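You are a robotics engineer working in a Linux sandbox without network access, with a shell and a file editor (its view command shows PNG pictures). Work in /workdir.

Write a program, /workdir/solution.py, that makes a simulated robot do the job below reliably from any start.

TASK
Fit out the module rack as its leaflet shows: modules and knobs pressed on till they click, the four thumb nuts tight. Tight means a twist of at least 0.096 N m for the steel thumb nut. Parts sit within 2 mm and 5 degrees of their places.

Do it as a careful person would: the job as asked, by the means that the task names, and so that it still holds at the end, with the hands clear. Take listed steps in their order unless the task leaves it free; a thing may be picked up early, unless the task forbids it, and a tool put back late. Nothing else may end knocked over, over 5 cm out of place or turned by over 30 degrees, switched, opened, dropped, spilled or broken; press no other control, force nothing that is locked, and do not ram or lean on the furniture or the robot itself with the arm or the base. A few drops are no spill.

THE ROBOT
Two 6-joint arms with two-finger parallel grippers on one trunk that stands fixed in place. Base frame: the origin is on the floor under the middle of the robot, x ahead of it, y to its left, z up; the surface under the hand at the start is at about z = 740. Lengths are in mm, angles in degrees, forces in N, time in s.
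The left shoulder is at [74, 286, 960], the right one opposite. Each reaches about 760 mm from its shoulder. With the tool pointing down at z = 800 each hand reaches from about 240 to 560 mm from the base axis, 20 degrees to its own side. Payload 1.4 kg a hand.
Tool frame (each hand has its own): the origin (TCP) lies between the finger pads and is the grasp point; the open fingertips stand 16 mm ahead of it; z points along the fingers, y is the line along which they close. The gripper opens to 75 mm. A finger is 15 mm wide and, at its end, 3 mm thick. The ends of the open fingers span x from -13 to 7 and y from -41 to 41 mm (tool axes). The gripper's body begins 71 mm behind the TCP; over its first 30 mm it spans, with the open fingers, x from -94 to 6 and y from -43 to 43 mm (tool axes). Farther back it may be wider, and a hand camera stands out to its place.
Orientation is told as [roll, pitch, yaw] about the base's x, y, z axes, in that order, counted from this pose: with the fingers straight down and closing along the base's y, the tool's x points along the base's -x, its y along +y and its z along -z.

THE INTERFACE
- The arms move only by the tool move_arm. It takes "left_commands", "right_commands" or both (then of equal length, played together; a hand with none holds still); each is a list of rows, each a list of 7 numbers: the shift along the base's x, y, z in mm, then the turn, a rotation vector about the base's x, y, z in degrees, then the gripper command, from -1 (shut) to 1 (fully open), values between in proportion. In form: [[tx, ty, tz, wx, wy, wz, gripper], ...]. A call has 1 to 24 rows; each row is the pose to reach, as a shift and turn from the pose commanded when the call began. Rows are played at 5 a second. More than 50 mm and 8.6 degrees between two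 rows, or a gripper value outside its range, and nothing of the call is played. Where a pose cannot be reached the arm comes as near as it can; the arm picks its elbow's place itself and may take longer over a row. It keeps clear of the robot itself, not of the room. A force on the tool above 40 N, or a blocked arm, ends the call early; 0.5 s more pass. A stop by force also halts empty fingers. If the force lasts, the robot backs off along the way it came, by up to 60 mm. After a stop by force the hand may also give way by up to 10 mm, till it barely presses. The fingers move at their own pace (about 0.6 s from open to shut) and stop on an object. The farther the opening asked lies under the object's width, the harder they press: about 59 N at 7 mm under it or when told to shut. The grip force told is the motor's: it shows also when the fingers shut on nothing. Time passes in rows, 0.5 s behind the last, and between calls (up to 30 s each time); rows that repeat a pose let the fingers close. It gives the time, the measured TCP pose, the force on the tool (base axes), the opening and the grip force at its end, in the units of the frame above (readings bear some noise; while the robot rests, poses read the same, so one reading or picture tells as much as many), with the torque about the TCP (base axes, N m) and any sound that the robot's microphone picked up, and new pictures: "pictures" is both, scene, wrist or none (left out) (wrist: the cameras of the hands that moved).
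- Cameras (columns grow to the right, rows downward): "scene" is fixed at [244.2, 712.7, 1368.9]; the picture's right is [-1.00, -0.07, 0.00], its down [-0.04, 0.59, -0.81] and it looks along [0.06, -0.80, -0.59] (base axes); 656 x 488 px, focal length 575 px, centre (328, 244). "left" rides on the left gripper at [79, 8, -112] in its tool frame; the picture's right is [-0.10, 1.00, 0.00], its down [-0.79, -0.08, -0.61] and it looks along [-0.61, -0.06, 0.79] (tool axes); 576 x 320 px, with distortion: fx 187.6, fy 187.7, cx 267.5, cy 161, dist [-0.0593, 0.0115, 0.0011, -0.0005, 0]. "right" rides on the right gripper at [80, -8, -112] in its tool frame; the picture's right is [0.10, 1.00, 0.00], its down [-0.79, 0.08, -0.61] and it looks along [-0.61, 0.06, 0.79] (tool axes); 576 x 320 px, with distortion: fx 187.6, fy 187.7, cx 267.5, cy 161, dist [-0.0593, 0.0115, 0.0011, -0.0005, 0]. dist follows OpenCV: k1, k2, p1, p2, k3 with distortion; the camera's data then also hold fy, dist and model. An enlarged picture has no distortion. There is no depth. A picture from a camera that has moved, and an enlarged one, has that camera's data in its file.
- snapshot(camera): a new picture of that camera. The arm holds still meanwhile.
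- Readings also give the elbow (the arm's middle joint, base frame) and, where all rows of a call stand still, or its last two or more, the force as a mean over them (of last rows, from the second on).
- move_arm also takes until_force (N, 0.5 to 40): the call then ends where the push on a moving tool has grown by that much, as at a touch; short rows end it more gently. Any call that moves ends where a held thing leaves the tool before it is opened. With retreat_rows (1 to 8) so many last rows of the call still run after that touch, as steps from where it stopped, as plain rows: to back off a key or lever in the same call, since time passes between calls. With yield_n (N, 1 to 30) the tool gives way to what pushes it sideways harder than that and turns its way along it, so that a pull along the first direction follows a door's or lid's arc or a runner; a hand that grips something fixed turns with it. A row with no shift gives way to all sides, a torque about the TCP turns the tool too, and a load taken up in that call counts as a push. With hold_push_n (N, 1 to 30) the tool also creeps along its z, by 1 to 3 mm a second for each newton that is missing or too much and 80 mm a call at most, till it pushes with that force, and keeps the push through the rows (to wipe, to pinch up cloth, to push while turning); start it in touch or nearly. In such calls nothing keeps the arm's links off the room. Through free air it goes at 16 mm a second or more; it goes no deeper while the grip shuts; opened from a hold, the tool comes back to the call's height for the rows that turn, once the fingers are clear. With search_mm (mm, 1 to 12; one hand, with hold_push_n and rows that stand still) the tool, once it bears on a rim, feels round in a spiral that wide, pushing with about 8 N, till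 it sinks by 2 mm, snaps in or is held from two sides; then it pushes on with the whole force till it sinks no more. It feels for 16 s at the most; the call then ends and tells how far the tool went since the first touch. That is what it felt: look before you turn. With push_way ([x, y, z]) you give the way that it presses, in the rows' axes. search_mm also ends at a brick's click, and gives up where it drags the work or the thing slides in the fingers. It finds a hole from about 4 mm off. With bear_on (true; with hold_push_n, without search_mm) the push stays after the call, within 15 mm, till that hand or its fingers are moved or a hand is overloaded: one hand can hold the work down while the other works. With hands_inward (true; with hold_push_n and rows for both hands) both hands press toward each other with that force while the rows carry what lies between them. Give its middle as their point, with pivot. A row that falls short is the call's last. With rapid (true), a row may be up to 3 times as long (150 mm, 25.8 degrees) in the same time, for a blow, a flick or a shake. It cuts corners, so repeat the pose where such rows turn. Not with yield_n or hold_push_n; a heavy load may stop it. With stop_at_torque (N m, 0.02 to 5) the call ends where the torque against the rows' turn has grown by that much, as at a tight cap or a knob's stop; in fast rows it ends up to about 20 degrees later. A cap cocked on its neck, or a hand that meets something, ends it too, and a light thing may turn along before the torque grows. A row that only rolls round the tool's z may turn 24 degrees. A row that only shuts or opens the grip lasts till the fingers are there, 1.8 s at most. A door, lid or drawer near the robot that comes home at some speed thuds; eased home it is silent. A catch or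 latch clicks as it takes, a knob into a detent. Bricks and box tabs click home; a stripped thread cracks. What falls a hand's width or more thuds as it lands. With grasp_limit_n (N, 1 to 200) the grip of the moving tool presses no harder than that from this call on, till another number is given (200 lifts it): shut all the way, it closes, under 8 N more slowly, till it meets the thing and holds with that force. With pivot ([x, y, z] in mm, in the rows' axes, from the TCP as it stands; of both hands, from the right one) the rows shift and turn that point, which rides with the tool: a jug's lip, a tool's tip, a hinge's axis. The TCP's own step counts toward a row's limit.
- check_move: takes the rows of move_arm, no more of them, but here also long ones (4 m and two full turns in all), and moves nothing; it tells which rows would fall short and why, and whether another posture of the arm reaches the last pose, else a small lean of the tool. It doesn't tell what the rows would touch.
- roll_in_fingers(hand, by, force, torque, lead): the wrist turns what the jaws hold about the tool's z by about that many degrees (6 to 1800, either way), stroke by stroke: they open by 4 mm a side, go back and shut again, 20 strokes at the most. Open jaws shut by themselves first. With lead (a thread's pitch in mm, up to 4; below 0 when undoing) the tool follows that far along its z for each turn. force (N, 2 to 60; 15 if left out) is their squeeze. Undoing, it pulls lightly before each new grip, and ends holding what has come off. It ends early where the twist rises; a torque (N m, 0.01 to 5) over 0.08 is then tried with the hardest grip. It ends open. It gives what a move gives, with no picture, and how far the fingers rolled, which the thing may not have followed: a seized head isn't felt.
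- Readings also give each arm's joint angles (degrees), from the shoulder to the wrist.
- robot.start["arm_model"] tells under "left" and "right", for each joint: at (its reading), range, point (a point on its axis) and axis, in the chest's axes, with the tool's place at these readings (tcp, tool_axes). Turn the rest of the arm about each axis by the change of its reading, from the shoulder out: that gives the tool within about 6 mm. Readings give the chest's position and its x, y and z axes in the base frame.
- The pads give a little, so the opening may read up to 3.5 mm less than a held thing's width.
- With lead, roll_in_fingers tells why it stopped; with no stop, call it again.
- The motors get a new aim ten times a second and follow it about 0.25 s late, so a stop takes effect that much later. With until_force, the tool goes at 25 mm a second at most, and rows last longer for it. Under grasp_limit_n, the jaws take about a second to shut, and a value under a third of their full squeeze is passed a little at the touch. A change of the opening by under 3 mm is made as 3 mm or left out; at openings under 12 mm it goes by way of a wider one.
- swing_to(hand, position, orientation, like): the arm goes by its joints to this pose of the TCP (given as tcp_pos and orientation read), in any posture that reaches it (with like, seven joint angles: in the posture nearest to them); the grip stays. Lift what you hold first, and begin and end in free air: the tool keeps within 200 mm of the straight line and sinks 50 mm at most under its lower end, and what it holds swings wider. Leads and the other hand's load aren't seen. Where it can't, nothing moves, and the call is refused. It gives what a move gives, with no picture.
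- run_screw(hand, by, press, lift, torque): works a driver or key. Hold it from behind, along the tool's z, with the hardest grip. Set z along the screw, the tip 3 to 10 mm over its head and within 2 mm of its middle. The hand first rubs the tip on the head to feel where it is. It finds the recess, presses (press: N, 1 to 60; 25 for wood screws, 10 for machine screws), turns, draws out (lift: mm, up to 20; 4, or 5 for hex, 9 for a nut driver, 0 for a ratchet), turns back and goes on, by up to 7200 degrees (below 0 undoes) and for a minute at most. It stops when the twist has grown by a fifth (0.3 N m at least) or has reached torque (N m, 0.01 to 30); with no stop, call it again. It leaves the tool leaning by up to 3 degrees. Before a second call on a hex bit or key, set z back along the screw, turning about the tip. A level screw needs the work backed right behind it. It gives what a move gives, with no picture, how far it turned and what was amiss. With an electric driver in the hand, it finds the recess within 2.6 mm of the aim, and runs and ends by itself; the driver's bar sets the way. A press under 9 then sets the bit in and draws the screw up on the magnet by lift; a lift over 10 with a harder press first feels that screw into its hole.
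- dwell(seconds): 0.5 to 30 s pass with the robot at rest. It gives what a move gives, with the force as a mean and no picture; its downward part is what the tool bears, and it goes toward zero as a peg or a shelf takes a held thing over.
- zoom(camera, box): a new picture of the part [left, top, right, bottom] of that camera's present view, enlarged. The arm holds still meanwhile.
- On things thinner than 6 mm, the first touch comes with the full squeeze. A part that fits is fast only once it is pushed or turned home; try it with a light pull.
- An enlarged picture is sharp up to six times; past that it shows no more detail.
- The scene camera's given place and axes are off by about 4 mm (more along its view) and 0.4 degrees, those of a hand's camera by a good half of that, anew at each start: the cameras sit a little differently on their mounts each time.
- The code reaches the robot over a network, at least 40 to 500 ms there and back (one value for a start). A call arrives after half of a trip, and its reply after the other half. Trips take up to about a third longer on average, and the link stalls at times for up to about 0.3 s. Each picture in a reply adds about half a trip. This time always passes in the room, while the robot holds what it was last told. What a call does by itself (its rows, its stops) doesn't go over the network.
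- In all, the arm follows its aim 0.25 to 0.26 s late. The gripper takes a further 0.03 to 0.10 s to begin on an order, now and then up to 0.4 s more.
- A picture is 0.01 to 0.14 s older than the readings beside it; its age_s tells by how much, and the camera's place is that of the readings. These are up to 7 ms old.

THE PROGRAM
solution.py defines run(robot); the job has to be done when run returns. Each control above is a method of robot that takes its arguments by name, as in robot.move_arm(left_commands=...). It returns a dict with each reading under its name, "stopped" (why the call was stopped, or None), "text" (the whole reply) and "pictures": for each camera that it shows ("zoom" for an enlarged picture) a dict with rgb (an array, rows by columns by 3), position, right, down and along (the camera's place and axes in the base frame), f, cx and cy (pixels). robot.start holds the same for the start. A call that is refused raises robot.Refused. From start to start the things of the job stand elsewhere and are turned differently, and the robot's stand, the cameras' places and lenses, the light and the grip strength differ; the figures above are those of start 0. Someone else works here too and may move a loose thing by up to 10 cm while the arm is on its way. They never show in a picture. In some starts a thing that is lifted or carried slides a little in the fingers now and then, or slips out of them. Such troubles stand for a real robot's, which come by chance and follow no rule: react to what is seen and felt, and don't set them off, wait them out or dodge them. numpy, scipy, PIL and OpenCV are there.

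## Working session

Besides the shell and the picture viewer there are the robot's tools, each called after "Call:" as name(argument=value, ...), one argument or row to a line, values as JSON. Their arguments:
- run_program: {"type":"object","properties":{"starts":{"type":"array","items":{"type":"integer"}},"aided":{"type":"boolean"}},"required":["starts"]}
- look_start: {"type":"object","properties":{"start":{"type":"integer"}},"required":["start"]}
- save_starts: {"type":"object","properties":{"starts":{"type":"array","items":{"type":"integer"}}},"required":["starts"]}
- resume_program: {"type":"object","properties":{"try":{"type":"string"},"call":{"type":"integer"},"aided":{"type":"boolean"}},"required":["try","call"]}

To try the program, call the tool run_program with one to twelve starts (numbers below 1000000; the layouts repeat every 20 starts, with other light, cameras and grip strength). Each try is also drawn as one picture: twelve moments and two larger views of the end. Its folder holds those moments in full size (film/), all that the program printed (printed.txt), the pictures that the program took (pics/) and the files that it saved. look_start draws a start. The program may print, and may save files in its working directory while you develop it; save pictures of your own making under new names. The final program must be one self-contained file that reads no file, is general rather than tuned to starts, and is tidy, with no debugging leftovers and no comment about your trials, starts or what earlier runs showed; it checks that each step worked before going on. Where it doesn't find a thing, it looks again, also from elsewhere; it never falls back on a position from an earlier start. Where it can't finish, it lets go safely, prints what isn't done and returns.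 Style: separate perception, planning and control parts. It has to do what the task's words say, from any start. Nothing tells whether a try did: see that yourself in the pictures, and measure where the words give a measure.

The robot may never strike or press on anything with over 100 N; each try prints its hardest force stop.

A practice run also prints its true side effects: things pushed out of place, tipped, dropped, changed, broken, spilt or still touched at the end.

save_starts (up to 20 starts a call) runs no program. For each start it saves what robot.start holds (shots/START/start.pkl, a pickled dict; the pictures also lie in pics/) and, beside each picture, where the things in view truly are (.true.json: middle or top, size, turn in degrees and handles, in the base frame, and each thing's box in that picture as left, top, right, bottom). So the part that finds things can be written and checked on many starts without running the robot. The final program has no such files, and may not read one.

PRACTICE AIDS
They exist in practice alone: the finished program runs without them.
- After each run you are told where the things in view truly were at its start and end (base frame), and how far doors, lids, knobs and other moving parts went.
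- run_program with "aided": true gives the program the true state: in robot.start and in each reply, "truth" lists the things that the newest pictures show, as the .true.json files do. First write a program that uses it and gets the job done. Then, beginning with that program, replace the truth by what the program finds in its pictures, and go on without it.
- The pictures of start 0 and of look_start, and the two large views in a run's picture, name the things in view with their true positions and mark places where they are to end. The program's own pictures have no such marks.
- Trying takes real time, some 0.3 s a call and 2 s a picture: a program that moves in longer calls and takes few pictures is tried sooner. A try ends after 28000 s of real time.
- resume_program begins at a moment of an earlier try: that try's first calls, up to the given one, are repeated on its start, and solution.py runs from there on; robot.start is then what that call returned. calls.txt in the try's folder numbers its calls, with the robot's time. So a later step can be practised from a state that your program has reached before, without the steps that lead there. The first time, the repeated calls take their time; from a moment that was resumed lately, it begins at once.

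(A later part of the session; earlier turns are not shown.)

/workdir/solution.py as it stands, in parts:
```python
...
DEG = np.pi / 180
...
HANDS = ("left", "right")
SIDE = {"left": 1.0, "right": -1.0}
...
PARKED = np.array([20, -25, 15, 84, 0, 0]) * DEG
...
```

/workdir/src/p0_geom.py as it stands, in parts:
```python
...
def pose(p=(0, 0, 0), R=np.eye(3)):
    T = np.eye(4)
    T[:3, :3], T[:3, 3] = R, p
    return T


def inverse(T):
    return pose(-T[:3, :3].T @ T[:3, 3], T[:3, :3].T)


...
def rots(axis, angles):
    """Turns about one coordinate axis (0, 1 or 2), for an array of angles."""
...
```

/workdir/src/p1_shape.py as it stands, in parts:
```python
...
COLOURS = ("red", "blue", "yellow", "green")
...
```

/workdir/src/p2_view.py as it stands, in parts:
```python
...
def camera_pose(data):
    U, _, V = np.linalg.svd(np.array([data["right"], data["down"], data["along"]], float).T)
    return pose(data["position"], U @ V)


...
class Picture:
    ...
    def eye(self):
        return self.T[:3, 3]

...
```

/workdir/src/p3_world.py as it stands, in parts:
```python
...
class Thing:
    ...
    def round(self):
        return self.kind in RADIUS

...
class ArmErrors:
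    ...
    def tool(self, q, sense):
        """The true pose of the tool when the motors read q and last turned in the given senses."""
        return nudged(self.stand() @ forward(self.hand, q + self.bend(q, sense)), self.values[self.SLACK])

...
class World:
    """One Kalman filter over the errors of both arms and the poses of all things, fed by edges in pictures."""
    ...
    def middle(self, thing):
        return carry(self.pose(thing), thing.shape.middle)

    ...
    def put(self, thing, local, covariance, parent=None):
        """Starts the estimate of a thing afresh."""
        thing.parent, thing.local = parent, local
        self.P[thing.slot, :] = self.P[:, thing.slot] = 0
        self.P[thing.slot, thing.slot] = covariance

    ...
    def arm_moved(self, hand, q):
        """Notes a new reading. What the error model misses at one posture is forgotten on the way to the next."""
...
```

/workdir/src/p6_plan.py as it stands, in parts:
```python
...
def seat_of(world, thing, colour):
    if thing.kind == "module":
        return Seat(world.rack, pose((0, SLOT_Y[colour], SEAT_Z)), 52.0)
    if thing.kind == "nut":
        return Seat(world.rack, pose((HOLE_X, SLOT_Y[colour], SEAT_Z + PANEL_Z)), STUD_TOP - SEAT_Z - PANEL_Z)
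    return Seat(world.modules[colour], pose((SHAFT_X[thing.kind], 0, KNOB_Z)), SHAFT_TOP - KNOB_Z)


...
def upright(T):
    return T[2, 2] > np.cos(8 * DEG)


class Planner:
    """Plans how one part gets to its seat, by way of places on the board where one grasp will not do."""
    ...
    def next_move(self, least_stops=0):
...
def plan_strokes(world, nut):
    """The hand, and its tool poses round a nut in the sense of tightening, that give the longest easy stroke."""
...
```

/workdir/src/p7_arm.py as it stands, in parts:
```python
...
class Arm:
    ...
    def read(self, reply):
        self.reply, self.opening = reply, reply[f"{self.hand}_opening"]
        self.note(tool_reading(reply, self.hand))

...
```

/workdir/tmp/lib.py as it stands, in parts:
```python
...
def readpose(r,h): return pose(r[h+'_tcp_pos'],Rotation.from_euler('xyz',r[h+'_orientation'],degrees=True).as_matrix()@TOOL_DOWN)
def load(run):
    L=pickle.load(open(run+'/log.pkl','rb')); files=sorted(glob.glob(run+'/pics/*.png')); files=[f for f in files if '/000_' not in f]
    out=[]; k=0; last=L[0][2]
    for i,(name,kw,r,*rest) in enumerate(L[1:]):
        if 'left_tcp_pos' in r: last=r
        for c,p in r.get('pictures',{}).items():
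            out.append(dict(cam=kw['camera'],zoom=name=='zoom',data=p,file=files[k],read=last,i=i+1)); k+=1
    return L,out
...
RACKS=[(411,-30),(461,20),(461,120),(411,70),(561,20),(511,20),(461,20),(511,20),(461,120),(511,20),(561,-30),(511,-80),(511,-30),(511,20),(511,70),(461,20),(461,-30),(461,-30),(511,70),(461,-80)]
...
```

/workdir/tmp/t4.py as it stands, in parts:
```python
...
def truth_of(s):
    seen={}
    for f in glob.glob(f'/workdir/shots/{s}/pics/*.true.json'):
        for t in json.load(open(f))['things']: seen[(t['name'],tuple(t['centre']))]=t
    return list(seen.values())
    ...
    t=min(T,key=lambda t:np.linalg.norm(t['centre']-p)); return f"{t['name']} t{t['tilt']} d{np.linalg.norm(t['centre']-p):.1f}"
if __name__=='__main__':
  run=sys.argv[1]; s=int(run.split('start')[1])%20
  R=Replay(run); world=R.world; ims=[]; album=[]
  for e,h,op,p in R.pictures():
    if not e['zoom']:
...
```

```bash
cd /workdir && export OPENBLAS_NUM_THREADS=1 && cat > tmp/pl.py <<'E'
exec(open('/workdir/tmp/t4.py').read().split("if __name__")[0])
def true_world(s,variant=0):
    st=pickle.load(open(f'/workdir/shots/{s}/start.pkl','rb'))
    w=World({h:inverse(readpose(st,h))@camera_pose(st['pictures'][h]) for h in HANDS})
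    for h in HANDS: w.arm_moved(h,PARKED*[SIDE[h],1,1,1,1,1])
    c=np.eye(6)*1e-4; w.put(w.rack,pose((*RACKS[s],750)),c); w.put(w.board,pose((RACKS[s][0]-60,RACKS[s][1],750)),c); nuts=iter(w.nuts)
    for t in truth_of(s):
        n=t['name'].split()
        if n[-1]=='module': th=w.modules[n[0]]; R=rots(2,(t['yaw']+90)*DEG)@rots(0,-t['tilt']*DEG)
        elif n[-1] in('knob','nut'):
            th=next(nuts) if n[-1]=='nut' else [k for k in w.knobs if (k.kind,k.colour)==(n[0],n[1])][0]
            yaw=t['yaw']+90*variant
            if 20<t['tilt']<60: yaw=(-90 if abs(t['centre'][0]-RACKS[s][0]+225)<15 else 0)
            R=rots(2,yaw*DEG)@rots(0,t['tilt']*DEG)
        else: continue
        T=pose(np.array(t['centre'])-R@th.shape.middle,R); w.put(th,T,c)
    return w
def desc(m):
    g=m.grasp; R=g.tool[:3,:3]; T=m.target@inverse(g.held)
    return f"{g.hand[0]}{m.cost:.0f}(t{np.arcsin(-R[2,0])/DEG:.0f} r{np.arcsin(R[2,1])/DEG:.0f} w{g.width:.0f}+{g.opening-g.width:.0f}>t{np.arcsin(-T[2,0])/DEG:.0f}{'' if m.final else ' @%d,%d'%tuple(m.target[:2,3])+('U' if upright(m.target) else 'L')})"
if __name__=='__main__':
  for s in map(int,sys.argv[2:]):
    w=true_world(s,int(sys.argv[1])); rng=np.random.default_rng(0); hand='left'; t0=time.time(); out=[]; n=0
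    jobs=[(w.modules[c],c) for c in COLOURS]+list(zip(sorted(w.nuts,key=lambda n:-w.pose(n)[1,3] if n.found else 0),COLOURS))+[(k,k.colour) for k in w.knobs]
    for th,c in jobs:
        if not th.found: out.append(f'{th}:unknown'); continue
        seat=seat_of(w,th,c); d=[]; p0=w.middle(th)
        if not seat.base.found or (seat.base is not w.rack and not seat.base.fitted): continue
        for k in range(4):
            m=Planner(w,th,seat,hand,rng).next_move()
            if m is None: d.append('NONE'); break
            d.append(desc(m)); hand=m.grasp.hand; n+=1
            if m.final: w.put(th,seat.local,np.eye(6),seat.base); th.fitted=True; break
            w.put(th,m.target,np.eye(6))
        if th.kind=='nut' and th.fitted:
            r=plan_strokes(w,th)
            if r is None or len(r[1])<11: d.append('strokes %s'%(r and len(r[1])))
        if len(d)>1 or m is None or m.cost>6: out.append(f'{th}{p0.round().astype(int)}: '+' '.join(d))
    print(s,RACKS[s],'moves',n,'cpu %.0f'%(time.time()-t0)); print('\n'.join('    '+o for o in out),flush=True)
E
python3 tmp/pl.py 0 0 1 2 3 4 5 6 7 8 9 > tmp/o1.txt 2>&1 & python3 tmp/pl.py 0 10 11 12 13 14 15 16 17 18 19 > tmp/o2.txt 2>&1; wait; cat tmp/o1.txt tmp/o2.txt | cut -c1-200
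```

```text
0 (411, -30) moves 10 cpu 5
    red module[ 383 -290  770]: NONE
    green module[455 242 770]: NONE
1 (461, 20) moves 17 cpu 7
    green large knob[ 224 -140  753]: l12(t-10 r-5 w21+16>t-38 @267,70U) l0(t22 r0 w21+16>t22)
2 (461, 120) moves 14 cpu 7
    yellow module[461 -35 770]: r15(t-43 r-0 w8+16>t45 @480,-71U) r3(t38 r0 w26+16>t38)
    green module[432 410 770]: NONE
    thumb nut[577  18 749]: r27(t25 r15 w18+16>t23 @492,-60L) r10(t53 r0 w18+16>t-38 @386,-41U) r1(t30 r0 w18+16>t30)
    red small knob:unknown
    blue small knob:unknown
3 (411, 70) moves 10 cpu 6
    red module[ 473 -200  770]: NONE
    green module[304 323 770]: NONE
4 (561, 20) moves 21 cpu 9
    green module[518 259 770]: l25(t2 r-0 w8+16>t2 @465,312L) l15(t35 r0 w8+16>t-52 @472,225U) l4(t45 r0 w26+16>t45)
    thumb nut[ 647 -104  756]: r4(t52 r0 w18+16>t52) strokes 9
    green large knob[ 326 -129  753]: l9(t-1 r17 w21+16>t30 @370,-131U) r1(t30 r0 w21+16>t30)
    blue small knob[ 320 -240  748]: r21(t0 r-0 w16+16>t-0 @380,-140L) r13(t-38 r0 w16+16>t52 @391,-120U) l3(t45 r0 w16+16>t45)
5 (511, 20) moves 18 cpu 7
    green module[419 276 770]: l24(t10 r-0 w8+16>t10 @415,312L) r16(t50 r0 w8+16>t-38 @437,-160U) r2(t30 r0 w26+16>t30)
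6 (461, 20) moves 21 cpu 8
    red module[ 399 -254  770]: r28(t10 r-0 w8+16>t10 @371,-209L) r17(t35 r0 w8+16>t-52 @408,-249U) r4(t38 r0 w8+16>t38)
    blue module[469 216 770]: l14(t50 r0 w8+16>t-38 @495,260U) l1(t22 r0 w26+16>t22)
    green module[357 290 770]: l21(t10 r-0 w8+16>t10 @399,272L) l11(t-35 r-0 w8+16>t52 @383,225U) l2(t30 r0 w26+16>t30)
7 (511, 20) moves 22 cpu 10
    red module[ 492 -220  770]: r21(t35 r0 w8+9>t-52 @420,-239U) r6(t45 r0 w8+16>t45)
    blue module[554 176 770]: l30(t2 r-0 w8+9>t2 @364,211L) r17(t50 r0 w8+16>t-38 @364,-246U) r3(t38 r0 w26+16>t38)
    green module[438 280 770]: l22(t10 r-0 w8+16>t10 @416,269L) l12(t-35 r-0 w8+16>t52 @354,257U) l3(t38 r0 w26+16>t38)
    blue large knob[638  50 751]: NONE
    green large knob[275 -46 753]: l10(t20 r8 w21+16>t52 @323,-23U) r1(t22 r0 w21+16>t22)
    blue small knob[276 -84 748]: l19(t-0 r-12 w16+16>t-0 @331,-6U) l1(t30 r0 w16+16>t30)
8 (461, 120) moves 15 cpu 7
    yellow module[390 -53 770]: r21(t10 r-0 w8+16>t10 @285,-65L) r12(t35 r0 w8+16>t-52 @301,-68U) l2(t15 r0 w26+16>t15)
    green module[400 373 770]: NONE
9 (511, 20) moves 19 cpu 7
    green module[545 291 770]: l27(t10 r-0 w8+16>t10 @448,237L) l13(t35 r0 w8+16>t-52 @486,282U) l3(t38 r0 w26+16>t38)
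    green small knob[284 349 748]: l11(t-0 r0 w16+16>t-0 @357,253U) r4(t45 r0 w16+16>t45)
10 (561, -30) moves 22 cpu 11
    green module[502 236 770]: l26(t-13 r-0 w8+16>t-13 @583,230L) l15(t50 r0 w8+16>t-38 @536,232U) l5(t52 r0 w26+16>t52)
    thumb nut[520  94 756]: l1(t30 r0 w18+16>t30) strokes 9
    thumb nut[389  81 756]: l1(t30 r0 w18+16>t30) strokes 9
    green large knob[ 311 -279  751]: r13(t-0 r-0 w21+16>t-0 @360,-201L) r7(t-37 r0 w21+16>t52 @380,-196U) r0(t22 r0 w21+16>t22)
    blue small knob[310 -63 748]: r19(t0 r0 w16+16>t-0 @352,-27L) l13(t53 r0 w16+16>t-38 @407,42U) r4(t52 r0 w16+16>t52)
11 (511, -80) moves 19 cpu 9
    yellow module[ 513 -223  770]: r12(t-43 r-0 w8+16>t45 @484,-305U) r1(t22 r0 w26+16>t22)
    green module[568 178 770]: l17(t35 r0 w8+16>t-52 @408,207U) r5(t45 r0 w8+16>t45)
    red small knob:unknown
    green small knob[271 102 748]: r26(t-7 r-0 w16+16>t-8 @315,58L) r16(t53 r-0 w16+16>t-38 @338,-31U) r1(t22 r0 w16+16>t22)
12 (511, -30) moves 15 cpu 6
    red module[ 601 -302  770]: r17(t35 r0 w8+16>t-52 @346,-160U) r1(t38 r0 w26+16>t38)
    yellow module[ 538 -166  770]: NONE
    green module[525 250 770]: l22(t10 r-0 w8+16>t10 @526,271L) l12(t50 r0 w8+16>t-38 @503,215U) l3(t45 r0 w26+16>t45)
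    thumb nut[614  47 756]: NONE
    yellow large knob:unknown
13 (511, 20) moves 21 cpu 9
    yellow module[ 543 -127  770]: r13(t-35 r-0 w8+16>t52 @536,-205U) r2(t30 r0 w26+16>t30)
    green module[619 301 770]: l18(t32 r0 w8+16>t-52 @396,287U) l3(t38 r0 w26+16>t38)
    thumb nut[627 -15 749]: NONE
    blue small knob[265 -48 748]: l16(t-15 r0 w16+16>t-15 @336,0L) l8(t-37 r-0 w16+16>t52 @360,11U) l1(t30 r0 w16+16>t30)
    green small knob[397 361 748]: l17(t45 r-0 w16+16>t45 @360,177L) l9(t-37 r0 w16+16>t52 @360,117U) r2(t30 r0 w16+16>t30)
14 (511, 70) moves 8 cpu 4
    blue module[549 234 770]: NONE
    green module[503 364 770]: NONE
    thumb nut:unknown
    thumb nut[643 -72 746]: NONE
15 (461, 20) moves 15 cpu 6
    red module[ 522 -229  770]: r27(t10 r-0 w8+16>t10 @275,-122L) r12(t-43 r-0 w8+16>t45 @406,-272U) r1(t38 r0 w26+16>t38)
    blue module[435 164 770]: l23(t43 r0 w8+9>t-45 @309,307U) l1(t15 r0 w26+16>t15)
    green module[478 304 770]: NONE
    thumb nut[592  -7 746]: NONE
    red large knob[560 -66 758]: r7(t22 r12 w21+16>t22)
16 (461, -30) moves 16 cpu 7
    red module[ 471 -317  770]: r17(t35 r0 w8+16>t-52 @347,-335U) r3(t30 r0 w8+16>t30)
    blue module[506 141 770]: NONE
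    green module[456 219 770]: l23(t10 r-0 w8+16>t10 @384,256L) l12(t50 r0 w8+16>t-38 @389,259U) l3(t38 r0 w26+16>t38)
    thumb nut[564 -33 756]: r9(t15 r12 w18+16>t15)
17 (461, -30) moves 16 cpu 6
    red module[ 361 -241  770]: r29(t10 r-0 w8+16>t10 @318,-237L) r15(t35 r0 w8+16>t-52 @306,-197U) r1(t30 r0 w26+16>t30)
    thumb nut:unknown
    yellow small knob:unknown
18 (511, 70) moves 12 cpu 6
    red module[ 613 -158  769]: r17(t52 r0 w8+16>t-38 @485,-218U) r4(t52 r0 w26+16>t52)
    blue module[498 217 770]: l16(t35 r0 w8+16>t-52 @396,337U) l1(t22 r0 w26+16>t22)
    yellow module[503 -91 770]: NONE
    green module[537 338 770]: NONE
    thumb nut[614 132 756]: l10(t22 r-12 w18+16>t22)
19 (461, -80) moves 13 cpu 6
    red module[ 535 -364  770]: NONE
    thumb nut[557 -14 756]: r13(t15 r12 w18+16>t15)
```

```bash
cd /workdir && ls && wc -l src/*.py && cat build.sh
```

```text
build.sh
old
pics
runs
shots
solution.py
src
src_old
src_old2
start0
tmp
  180 src/p0_geom.py
  198 src/p1_shape.py
  210 src/p2_view.py
  283 src/p3_world.py
  222 src/p4_find.py
  163 src/p5_terrain.py
  227 src/p6_plan.py
  151 src/p7_arm.py
   78 src/p8_scout.py
 1712 total
#!/bin/bash
# build.sh [dev files...] : concatenates the parts (and dev files) into solution.py
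cd /workdir; cat src/p[0-9]*.py "$@" > solution.py; python3 -c "import solution" && wc -l solution.py
```

```bash
cd /workdir && cat src/p0_geom.py src/p1_shape.py
```

```text
"""Fits out the module rack as its leaflet shows.

Sections: geometry and kinematics, shapes of the things, perception, planning, control, and the job.
Lengths are in mm and angles in radians, unless a name or a comment says degrees. A pose is a 4 x 4 matrix.
"""
import copy
import itertools
from collections import namedtuple

import cv2
import numpy as np
from scipy.spatial.transform import Rotation

# ======================================================================================================
# Geometry and kinematics
# ======================================================================================================

DEG = np.pi / 180
EX, EY, EZ = np.eye(3)
HANDS = ("left", "right")
SIDE = {"left": 1.0, "right": -1.0}


def rot(vector):
    return cv2.Rodrigues(np.asarray(vector, float))[0]


def rotvec(matrix):
    return Rotation.from_matrix(matrix).as_rotvec()


def unit(v):
    return v / (np.linalg.norm(v, axis=-1, keepdims=True) + 1e-12)


def pose(p=(0, 0, 0), R=np.eye(3)):
    T = np.eye(4)
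    T[:3, :3], T[:3, 3] = R, p
    return T


def inverse(T):
    return pose(-T[:3, :3].T @ T[:3, 3], T[:3, :3].T)


def carry(T, points):
    return np.asarray(points, float) @ T[:3, :3].T + T[:3, 3]


def carry_all(poses, points):
    return points @ poses[:, :3, :3].transpose(0, 2, 1) + poses[:, None, :3, 3]


def poses_of(points, axes):
    poses = np.tile(np.eye(4), (len(axes), 1, 1))
    poses[:, :3, :3], poses[:, :3, 3] = axes, points
    return poses


def shifted(T, shift):
    """A pose, or a stack of them, moved without turning."""
    T = T.copy()
    T[..., :3, 3] += shift
    return T


def nudged(T, twist):
    """The pose shifted by twist[:3] and turned about its own origin by twist[3:], both in the outer axes."""
    return pose(T[:3, 3] + twist[:3], rot(twist[3:]) @ T[:3, :3])


def twist_to(A, B):
    return np.r_[B[:3, 3] - A[:3, 3], rotvec(B[:3, :3] @ A[:3, :3].T)]


def skew(v):
    return np.array([[0, -v[2], v[1]], [v[2], 0, -v[0]], [-v[1], v[0], 0]])


def lever(offset):
    """Turns a twist about one point into the same twist about a point that lies offset from it."""
    M = np.eye(6)
    M[:3, 3:] = -skew(offset)
    return M


def angle_between(a, b):
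    return np.arccos(np.clip(unit(a) @ unit(b), -1, 1))


def turn_onto(a, b):
    """The shortest turn that takes direction a to direction b."""
    axis = np.cross(a, b)
    if np.linalg.norm(axis) < 1e-9:
        axis = np.cross(a, EX if abs(unit(a)[0]) < 0.9 else EY)
    return rot(unit(axis) * angle_between(a, b))


def wrapped(angle):
    return (angle + np.pi) % (2 * np.pi) - np.pi


def rots(axis, angles):
    """Turns about one coordinate axis (0, 1 or 2), for an array of angles."""
    angles = np.asarray(angles, float)
    i, j = (axis + 1) % 3, (axis + 2) % 3
    R = np.zeros(angles.shape + (3, 3))
    R[..., axis, axis] = 1
    R[..., i, i] = R[..., j, j] = np.cos(angles)
    R[..., j, i] = np.sin(angles)
    R[..., i, j] = -R[..., j, i]
    return R


TOOL_DOWN = np.diag([-1.0, 1.0, -1.0])
TOOL_ON_WRIST = np.array([[0, 0, 1.0], [0, 1, 0], [-1, 0, 0]])
TCP_FROM_WRIST = np.array([44.0, 0.0, 166.3])
SHOULDER_OUT, SHOULDER_Z, UPPER_ARM, FOREARM, FOREARM_RISE, WRIST = 20.0, 960.0, 264.0, 245.0, 60.0, 74.0
# The joint ranges, less a reserve; the elbow is kept short of full stretch.
JOINT_LOW = np.array([-140, -84, -66, -86, -84, -115]) * DEG
JOINT_HIGH = np.array([140, 114, 82, 86.5, 84, 115]) * DEG


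def tool_axes(yaw, tilt):
    """Tool axes with a level closing line. A positive tilt lowers the camera's side of the hand."""
    return rots(2, yaw) @ rots(1, -np.asarray(tilt, float)) @ TOOL_DOWN


def arm_base(hand):
    return np.array([60.0, 300.0 * SIDE[hand], 0.0])


def joint_frames(hand, q):
    """A point on each joint's axis, the axes, and the tool's pose."""
    turn = rots(2, q[0])
    upper, fore, wrist = (turn @ rots(1, a) for a in np.cumsum(q[1:4]))
    hand_axes = wrist @ rots(2, q[4])
    R = hand_axes @ rots(0, q[5]) @ TOOL_ON_WRIST
    foot = arm_base(hand) + SHOULDER_Z * EZ
    shoulder = foot + SHOULDER_OUT * turn[:, 0]
    elbow = shoulder + UPPER_ARM * upper[:, 2]
    fore_end = elbow + fore @ [FOREARM, 0, FOREARM_RISE]
    centre = fore_end + WRIST * wrist[:, 0]
    points = np.array([foot, shoulder, elbow, fore_end, centre, centre])
    axes = np.array([EZ, turn[:, 1], turn[:, 1], turn[:, 1], wrist[:, 2], hand_axes[:, 0]])
    return points, axes, pose(centre + R @ TCP_FROM_WRIST, R)


def forward(hand, q):
    return joint_frames(hand, q)[2]


def jacobian(hand, q):
    points, axes, T = joint_frames(hand, q)
    return np.hstack([np.cross(axes, T[:3, 3] - points), axes]).T


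def joints_for(hand, T):
    """Joint angles for one tool pose or a stack of them; NaN where the arm is too short."""
    R = T[..., :3, :3]
    centre = T[..., :3, 3] - R @ TCP_FROM_WRIST - arm_base(hand)
    q0 = np.arctan2(centre[..., 1], centre[..., 0])
    M = rots(2, -q0) @ R @ TOOL_ON_WRIST.T
    pitch = np.arctan2(-M[..., 2, 0], M[..., 0, 0])
    pitch = np.where(pitch < -np.pi / 2, pitch + 2 * np.pi, pitch)
    out = np.hypot(centre[..., 0], centre[..., 1]) - WRIST * np.cos(pitch) - SHOULDER_OUT
    up = centre[..., 2] + WRIST * np.sin(pitch) - SHOULDER_Z
    lower = np.hypot(FOREARM, FOREARM_RISE)
    cosine = (out ** 2 + up ** 2 - UPPER_ARM ** 2 - lower ** 2) / (2 * UPPER_ARM * lower)
    bend = np.arccos(np.where(np.abs(cosine) <= 1, cosine, np.nan))
    q1 = np.arctan2(out, up) - np.arctan2(lower * np.sin(bend), UPPER_ARM + lower * np.cos(bend))
    q2 = bend + np.arctan2(FOREARM_RISE, FOREARM) - np.pi / 2
    return np.stack([q0, q1, q2, pitch - q1 - q2, np.arcsin(np.clip(M[..., 1, 0], -1, 1)),
                     np.arctan2(-M[..., 1, 2], M[..., 1, 1])], -1)


def joint_room(q):
    """How far the nearest joint is from its end; negative out of reach."""
    return np.nan_to_num(np.minimum(q - JOINT_LOW, JOINT_HIGH - q).min(-1), nan=-1.0)


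# ======================================================================================================
# Shapes of the things
# ======================================================================================================

MATERIALS = ("any", "red", "blue", "yellow", "green", "brown", "wood", "grey", "dark", "steel")
MATERIAL = {name: k for k, name in enumerate(MATERIALS)}


class Shape:
    """A union of six-sided blocks and upright cylinders, with the edges by which it is found in a picture."""

    def __init__(self):
        self.planes, self.block_material, self.corners = [], [], []
        self.cylinders, self.cylinder_material = [], []
        self.lines, self.rings, self.flanks = [], [], []

    def block(self, bottom, top, material, edges="all", fillet=0.0):
        """A block between two rectangles, each given as (x0, x1, y0, y1, z)."""
        v = np.array([[r[i], r[j], r[4]] for r in (bottom, top) for i, j in ((0, 2), (1, 2), (1, 3), (0, 3))], float)
        faces = [(3, 2, 1, 0), (4, 5, 6, 7)] + [(i, (i + 1) % 4, (i + 1) % 4 + 4, i + 4) for i in range(4)]
        normals = unit(np.array([np.cross(v[f[2]] - v[f[0]], v[f[3]] - v[f[1]]) for f in faces]))
        self.planes.append(np.c_[normals, [n @ v[f[0]] for n, f in zip(normals, faces)]])
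        self.block_material.append(MATERIAL[material])
        self.corners.append(v)
        wanted = {"all": range(6), "none": [], "top": [1], "front": [5]}[edges]
        for a, b in itertools.combinations(range(6), 2):
            shared = sorted(set(faces[a]) & set(faces[b]))
            if len(shared) == 2 and (a in wanted or b in wanted):
                self.lines.append(np.r_[v[shared[0]], v[shared[1]], normals[a], normals[b], fillet])
        return self

    def box(self, x, y, z, material, edges="all", fillet=0.0):
        x, y = sorted(x), sorted(y)
        return self.block((*x, *y, z[0]), (*x, *y, z[1]), material, edges, fillet)

    def cylinder(self, x, y, radius, z, material, edges=("top", "flank", "bottom")):
        self.cylinders.append((x, y, radius, z[0], z[1]))
        self.cylinder_material.append(MATERIAL[material])
        self.rings += [(x, y, radius, height) for name, height in zip(("bottom", "top"), z) if name in edges]
        if "flank" in edges:
            self.flanks.append((x, y, radius, z[0], z[1]))
        return self

    def done(self, spacing=6.0):
        self.planes = np.array(self.planes).reshape(-1, 6, 4)
        self.cylinders = np.array(self.cylinders, float).reshape(-1, 5)
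        self.lines = np.array(self.lines).reshape(-1, 13)
        self.materials = np.array(self.block_material + self.cylinder_material)
        self.skin = self.surface(spacing)
        self.low, self.high = self.skin.min(0), self.skin.max(0)
        self.middle = (self.low + self.high) / 2
        self.radius = np.linalg.norm(self.skin - self.middle, axis=1).max() + 0.5
        return self

    def surface(self, spacing):
        """Points on the faces of all the solids."""
        def steps(length):
            return np.linspace(0, 1, 1 + int(np.ceil(length / spacing + 1e-9)))

        points = []
        for v in self.corners:
            v = v[[0, 1, 3, 2, 4, 5, 7, 6]].reshape(2, 2, 2, 3)
            grid = np.stack(np.meshgrid(*(steps(np.linalg.norm(np.diff(v, axis=k), axis=3).max()) for k in range(3))), -1)
            grid = grid[(grid % 1 == 0).any(-1)]
            points.append(np.einsum("in,jn,kn,ijkc->nc", *(np.array([1 - u, u]) for u in grid.T), v))
        for x, y, radius, z0, z1 in self.cylinders:
            rings = [(radius, z) for z in z0 + (z1 - z0) * steps(z1 - z0)]
            for r, z in rings + [(r, z) for r in radius * steps(radius)[:-1] for z in (z0, z1)]:
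                angles = 2 * np.pi * steps(4 * np.pi * r)[1:]
                points.append(np.c_[x + r * np.cos(angles), y + r * np.sin(angles), z + 0 * angles])
        return np.vstack(points)

    def hits(self, origin, rays):
        """For unit rays from one point: the distance to the first hit, and that solid's number."""
        with np.errstate(divide="ignore", invalid="ignore"):
            rate = (rays @ self.planes[:, :, :3].reshape(-1, 3).T).reshape(len(rays), len(self.planes), 6)
            t = (self.planes[:, :, 3] - self.planes[:, :, :3] @ origin) / rate
            enter, leave = np.where(rate < 0, t, -np.inf).max(2), np.where(rate >= 0, t, np.inf).min(2)
            x, y, radius, z0, z1 = self.cylinders.T
            a = rays[:, :1] ** 2 + rays[:, 1:2] ** 2
            b = rays[:, :1] * (origin[0] - x) + rays[:, 1:2] * (origin[1] - y)
            root = np.sqrt(b * b - a * ((origin[0] - x) ** 2 + (origin[1] - y) ** 2 - radius ** 2))
            t0, t1 = (z0 - origin[2]) / rays[:, 2:], (z1 - origin[2]) / rays[:, 2:]
            enter = np.hstack([enter, np.maximum((-b - root) / a, np.minimum(t0, t1))])
            leave = np.hstack([leave, np.minimum((-b + root) / a, np.maximum(t0, t1))])
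            enter = np.where((enter <= leave) & (enter > 0), enter, np.inf)
        return enter.min(1), enter.argmin(1)

    def edge_points(self, eye, spacing):
        """Points on the edges that face the eye, their tangents, and the step from a sharp edge to its fillet."""
        points, tangents, steps = [np.zeros((0, 3))], [np.zeros((0, 3))], [np.zeros((0, 3))]
        for line in self.lines:
            a, b, n1, n2, fillet = line[:3], line[3:6], line[6:9], line[9:12], line[12]
            facing, length = (int(n1 @ (eye - a) > 0) + int(n2 @ (eye - a) > 0)), np.linalg.norm(b - a)
            count = int(length / spacing)
            if facing == 0 or count == 0 or (facing == 2 and fillet > 0):
                continue
            p = a + np.outer((np.arange(count) + 0.5) / count, b - a)
            outward = unit(np.cross(b - a, eye - a))
            outward *= np.sign(outward @ (n1 + n2))
            points.append(p)
            tangents.append(np.tile((b - a) / length, (count, 1)))
            steps.append(np.tile(fillet * (outward - n1 - n2), (count, 1)))
        for x, y, radius, z in self.rings:
            angles = np.linspace(0, 2 * np.pi, max(8, int(9 * radius / spacing)), endpoint=False)
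            outward = np.c_[np.cos(angles), np.sin(angles), 0 * angles]
            points.append([x, y, z] + radius * outward)
            tangents.append(outward @ skew(EZ).T)
            steps.append(0 * outward)
        for x, y, radius, z0, z1 in self.flanks:
            count = max(1, int(1.4 * (z1 - z0) / spacing))
            heights = z0 + (z1 - z0) * (np.arange(count) + 0.5) / count
            toward = np.arctan2(eye[1] - y, eye[0] - x)
            half = np.arccos(min(1.0, radius / np.hypot(eye[0] - x, eye[1] - y)))
            for a in (toward - half, toward + half):
                points.append([x + radius * np.cos(a), y + radius * np.sin(a), 0] + np.outer(heights, EZ))
                tangents.append(np.tile(EZ, (count, 1)))
                steps.append(np.zeros((count, 3)))
        return np.vstack(points), np.vstack(tangents), np.vstack(steps)


TABLE_Z, BOARD_Z = 740.0, 750.0
COLOURS = ("red", "blue", "yellow", "green")
SLOT_Y = dict(zip(COLOURS, (63.0, 21.0, -21.0, -63.0)))
SEAT_Z, STUD_TOP = 12.7, 74.0                                      # in the rack, above the board
PANEL_Z, SHAFT_TOP, HOLE_X, HANDLE_X = 53.0, 66.5, -60.0, 7.0      # in a module, from the middle of its underside
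KNOB_Z, SHAFT_X = 54.8, {"large": -26.0, "small": 46.0}
RADIUS = {"large": 10.6, "small": 7.75, "nut": 9.15}
HEIGHT = {"large": 17.3, "small": 17.3, "nut": 12.8}
BOARD_HALF = np.array([164.4, 319.3])
# Cross-sections of a finger from its root to its tip: x0, x1, y0, y1 (outward from the pad) and z.
FINGER = np.array([[-90, 5.2, 4.35, 26.8, -65], [-54, 5.3, 2.3, 21.8, -45], [-34, 5.4, 0.5, 12.9, -25],
                   [-21.4, 5.3, -0.25, 6.7, -8], [-13.5, 5.4, -0.3, 5, 4], [-6, 5.7, 0.2, 2.5, 15]])
FINGERTIP_Z, FINGERTIP_HALF, GRIP_POINT = 16.0, 6.2, np.array([-1.0, 0.0, 11.0])       # in the tool frame


def module_shape(colour):
    shape = Shape().box((-67.8, 67.8), (-20.1, 20.1), (50.1, PANEL_Z), colour)
    shape.box((-49.75, 49.75), (-18.6, 18.6), (6.1, 50.1), colour)
    for k in (-1, 1):
        shape.block((*sorted((21 * k, 48 * k)), -16.8, 16.8, 0), (*sorted((19 * k, 49.75 * k)), -18.6, 18.6, 6.1), colour)
    shape.box((HANDLE_X - 3.9, HANDLE_X + 3.9), (-12.9, 12.9), (PANEL_Z, 72.9), "steel", fillet=1.5)
    print_z = (PANEL_Z - 0.1, PANEL_Z + 0.03)
    shape.cylinder(HOLE_X, 0, 3.35, print_z, "any", ["top"])
    for x, dial in ((SHAFT_X["large"], 15.45), (SHAFT_X["small"], 13.45)):
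        shape.cylinder(x, 0, dial, print_z, "dark", ["top"])
        shape.cylinder(x, 0, 4.6, (PANEL_Z, KNOB_Z), "steel", ["top"])
        shape.cylinder(x, 0, 3.0, (KNOB_Z, 65.3), "steel", ["top", "flank"])
    return shape.done()


def rack_shape():
    shape = Shape().box((-50.9, 50.9), (-84, 84), (0, 10), "grey", "none")
    for k in (-1, 1):
        shape.box((-70.9, 70.9), (84 * k, 98 * k), (4.8, 65.4), "brown", fillet=2)
        shape.box((50.9 * k, 68.8 * k), (-84, 84), (0, 62), "grey")
    for y in (-42, 0, 42):
        shape.box((-50.9, 50.9), (y - 1.5, y + 1.5), (0, 58), "grey", "top")
    for colour, y in SLOT_Y.items():
        shape.cylinder(HOLE_X, y, 2.2, (62, STUD_TOP), "steel", ["top", "flank"])
        shape.box((-69.2, -68.8), (y - 16.1, y + 16.1), (44, 58), colour, "front")
        shape.box((-18, 18), (y - 11.8, y + 11.8), (10, 16.8), "green", "top")
    return shape.done()


def knob_shape(size, colour):
    radius, height = RADIUS[size], HEIGHT[size]
    shape = Shape().cylinder(0, 0, radius, (0, height - 1.25), colour)
    shape.cylinder(0, 0, radius - 1.25, (height - 1.25, height - 0.1), colour, [])
    shape.cylinder(0, 0, 0.615 * radius, (height - 0.1, height), "steel", ["top"])
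    return shape.cylinder(0, 0, 3.2, (-0.03, 0), "dark", ["bottom"]).done()


def nut_shape():
    shape = Shape().cylinder(0, 0, RADIUS["nut"], (3.6, HEIGHT["nut"]), "steel")
    shape.cylinder(0, 0, 6.6, (0, 3.6), "steel", ["flank", "bottom"])
    return shape.cylinder(0, 0, 2.5, (-0.03, HEIGHT["nut"] + 0.03), "any", ["top", "bottom"]).done()


def board_shape():
    x, y = np.outer(BOARD_HALF, [-1, 1])
    shape = Shape().box(x, y, (-0.1, 0), "grey", "top").box(x, y, (-10, -0.1), "any", "none")
    return shape.box((-200, 220), (-345, 345), (-40, -10), "wood", "none").done()


def finger_blocks(shape, opening, sides=(-1, 1), sections=slice(None)):
    for k in sides:
        cuts = [(x0, x1, *sorted((k * (opening / 2 + y0), k * (opening / 2 + y1))), z)
                for x0, x1, y0, y1, z in FINGER[sections]]
        for root, tip in zip(cuts, cuts[1:]):
            shape.block(root, tip, "dark", "all" if root[4] > -30 else "none", fillet=1e-3)
    return shape


def hand_shape(opening):
    """The gripper as its own camera sees it."""
    return finger_blocks(Shape(), opening).box((-94, 12), (-46, 46), (-101, -66), "dark", "none").done()
```

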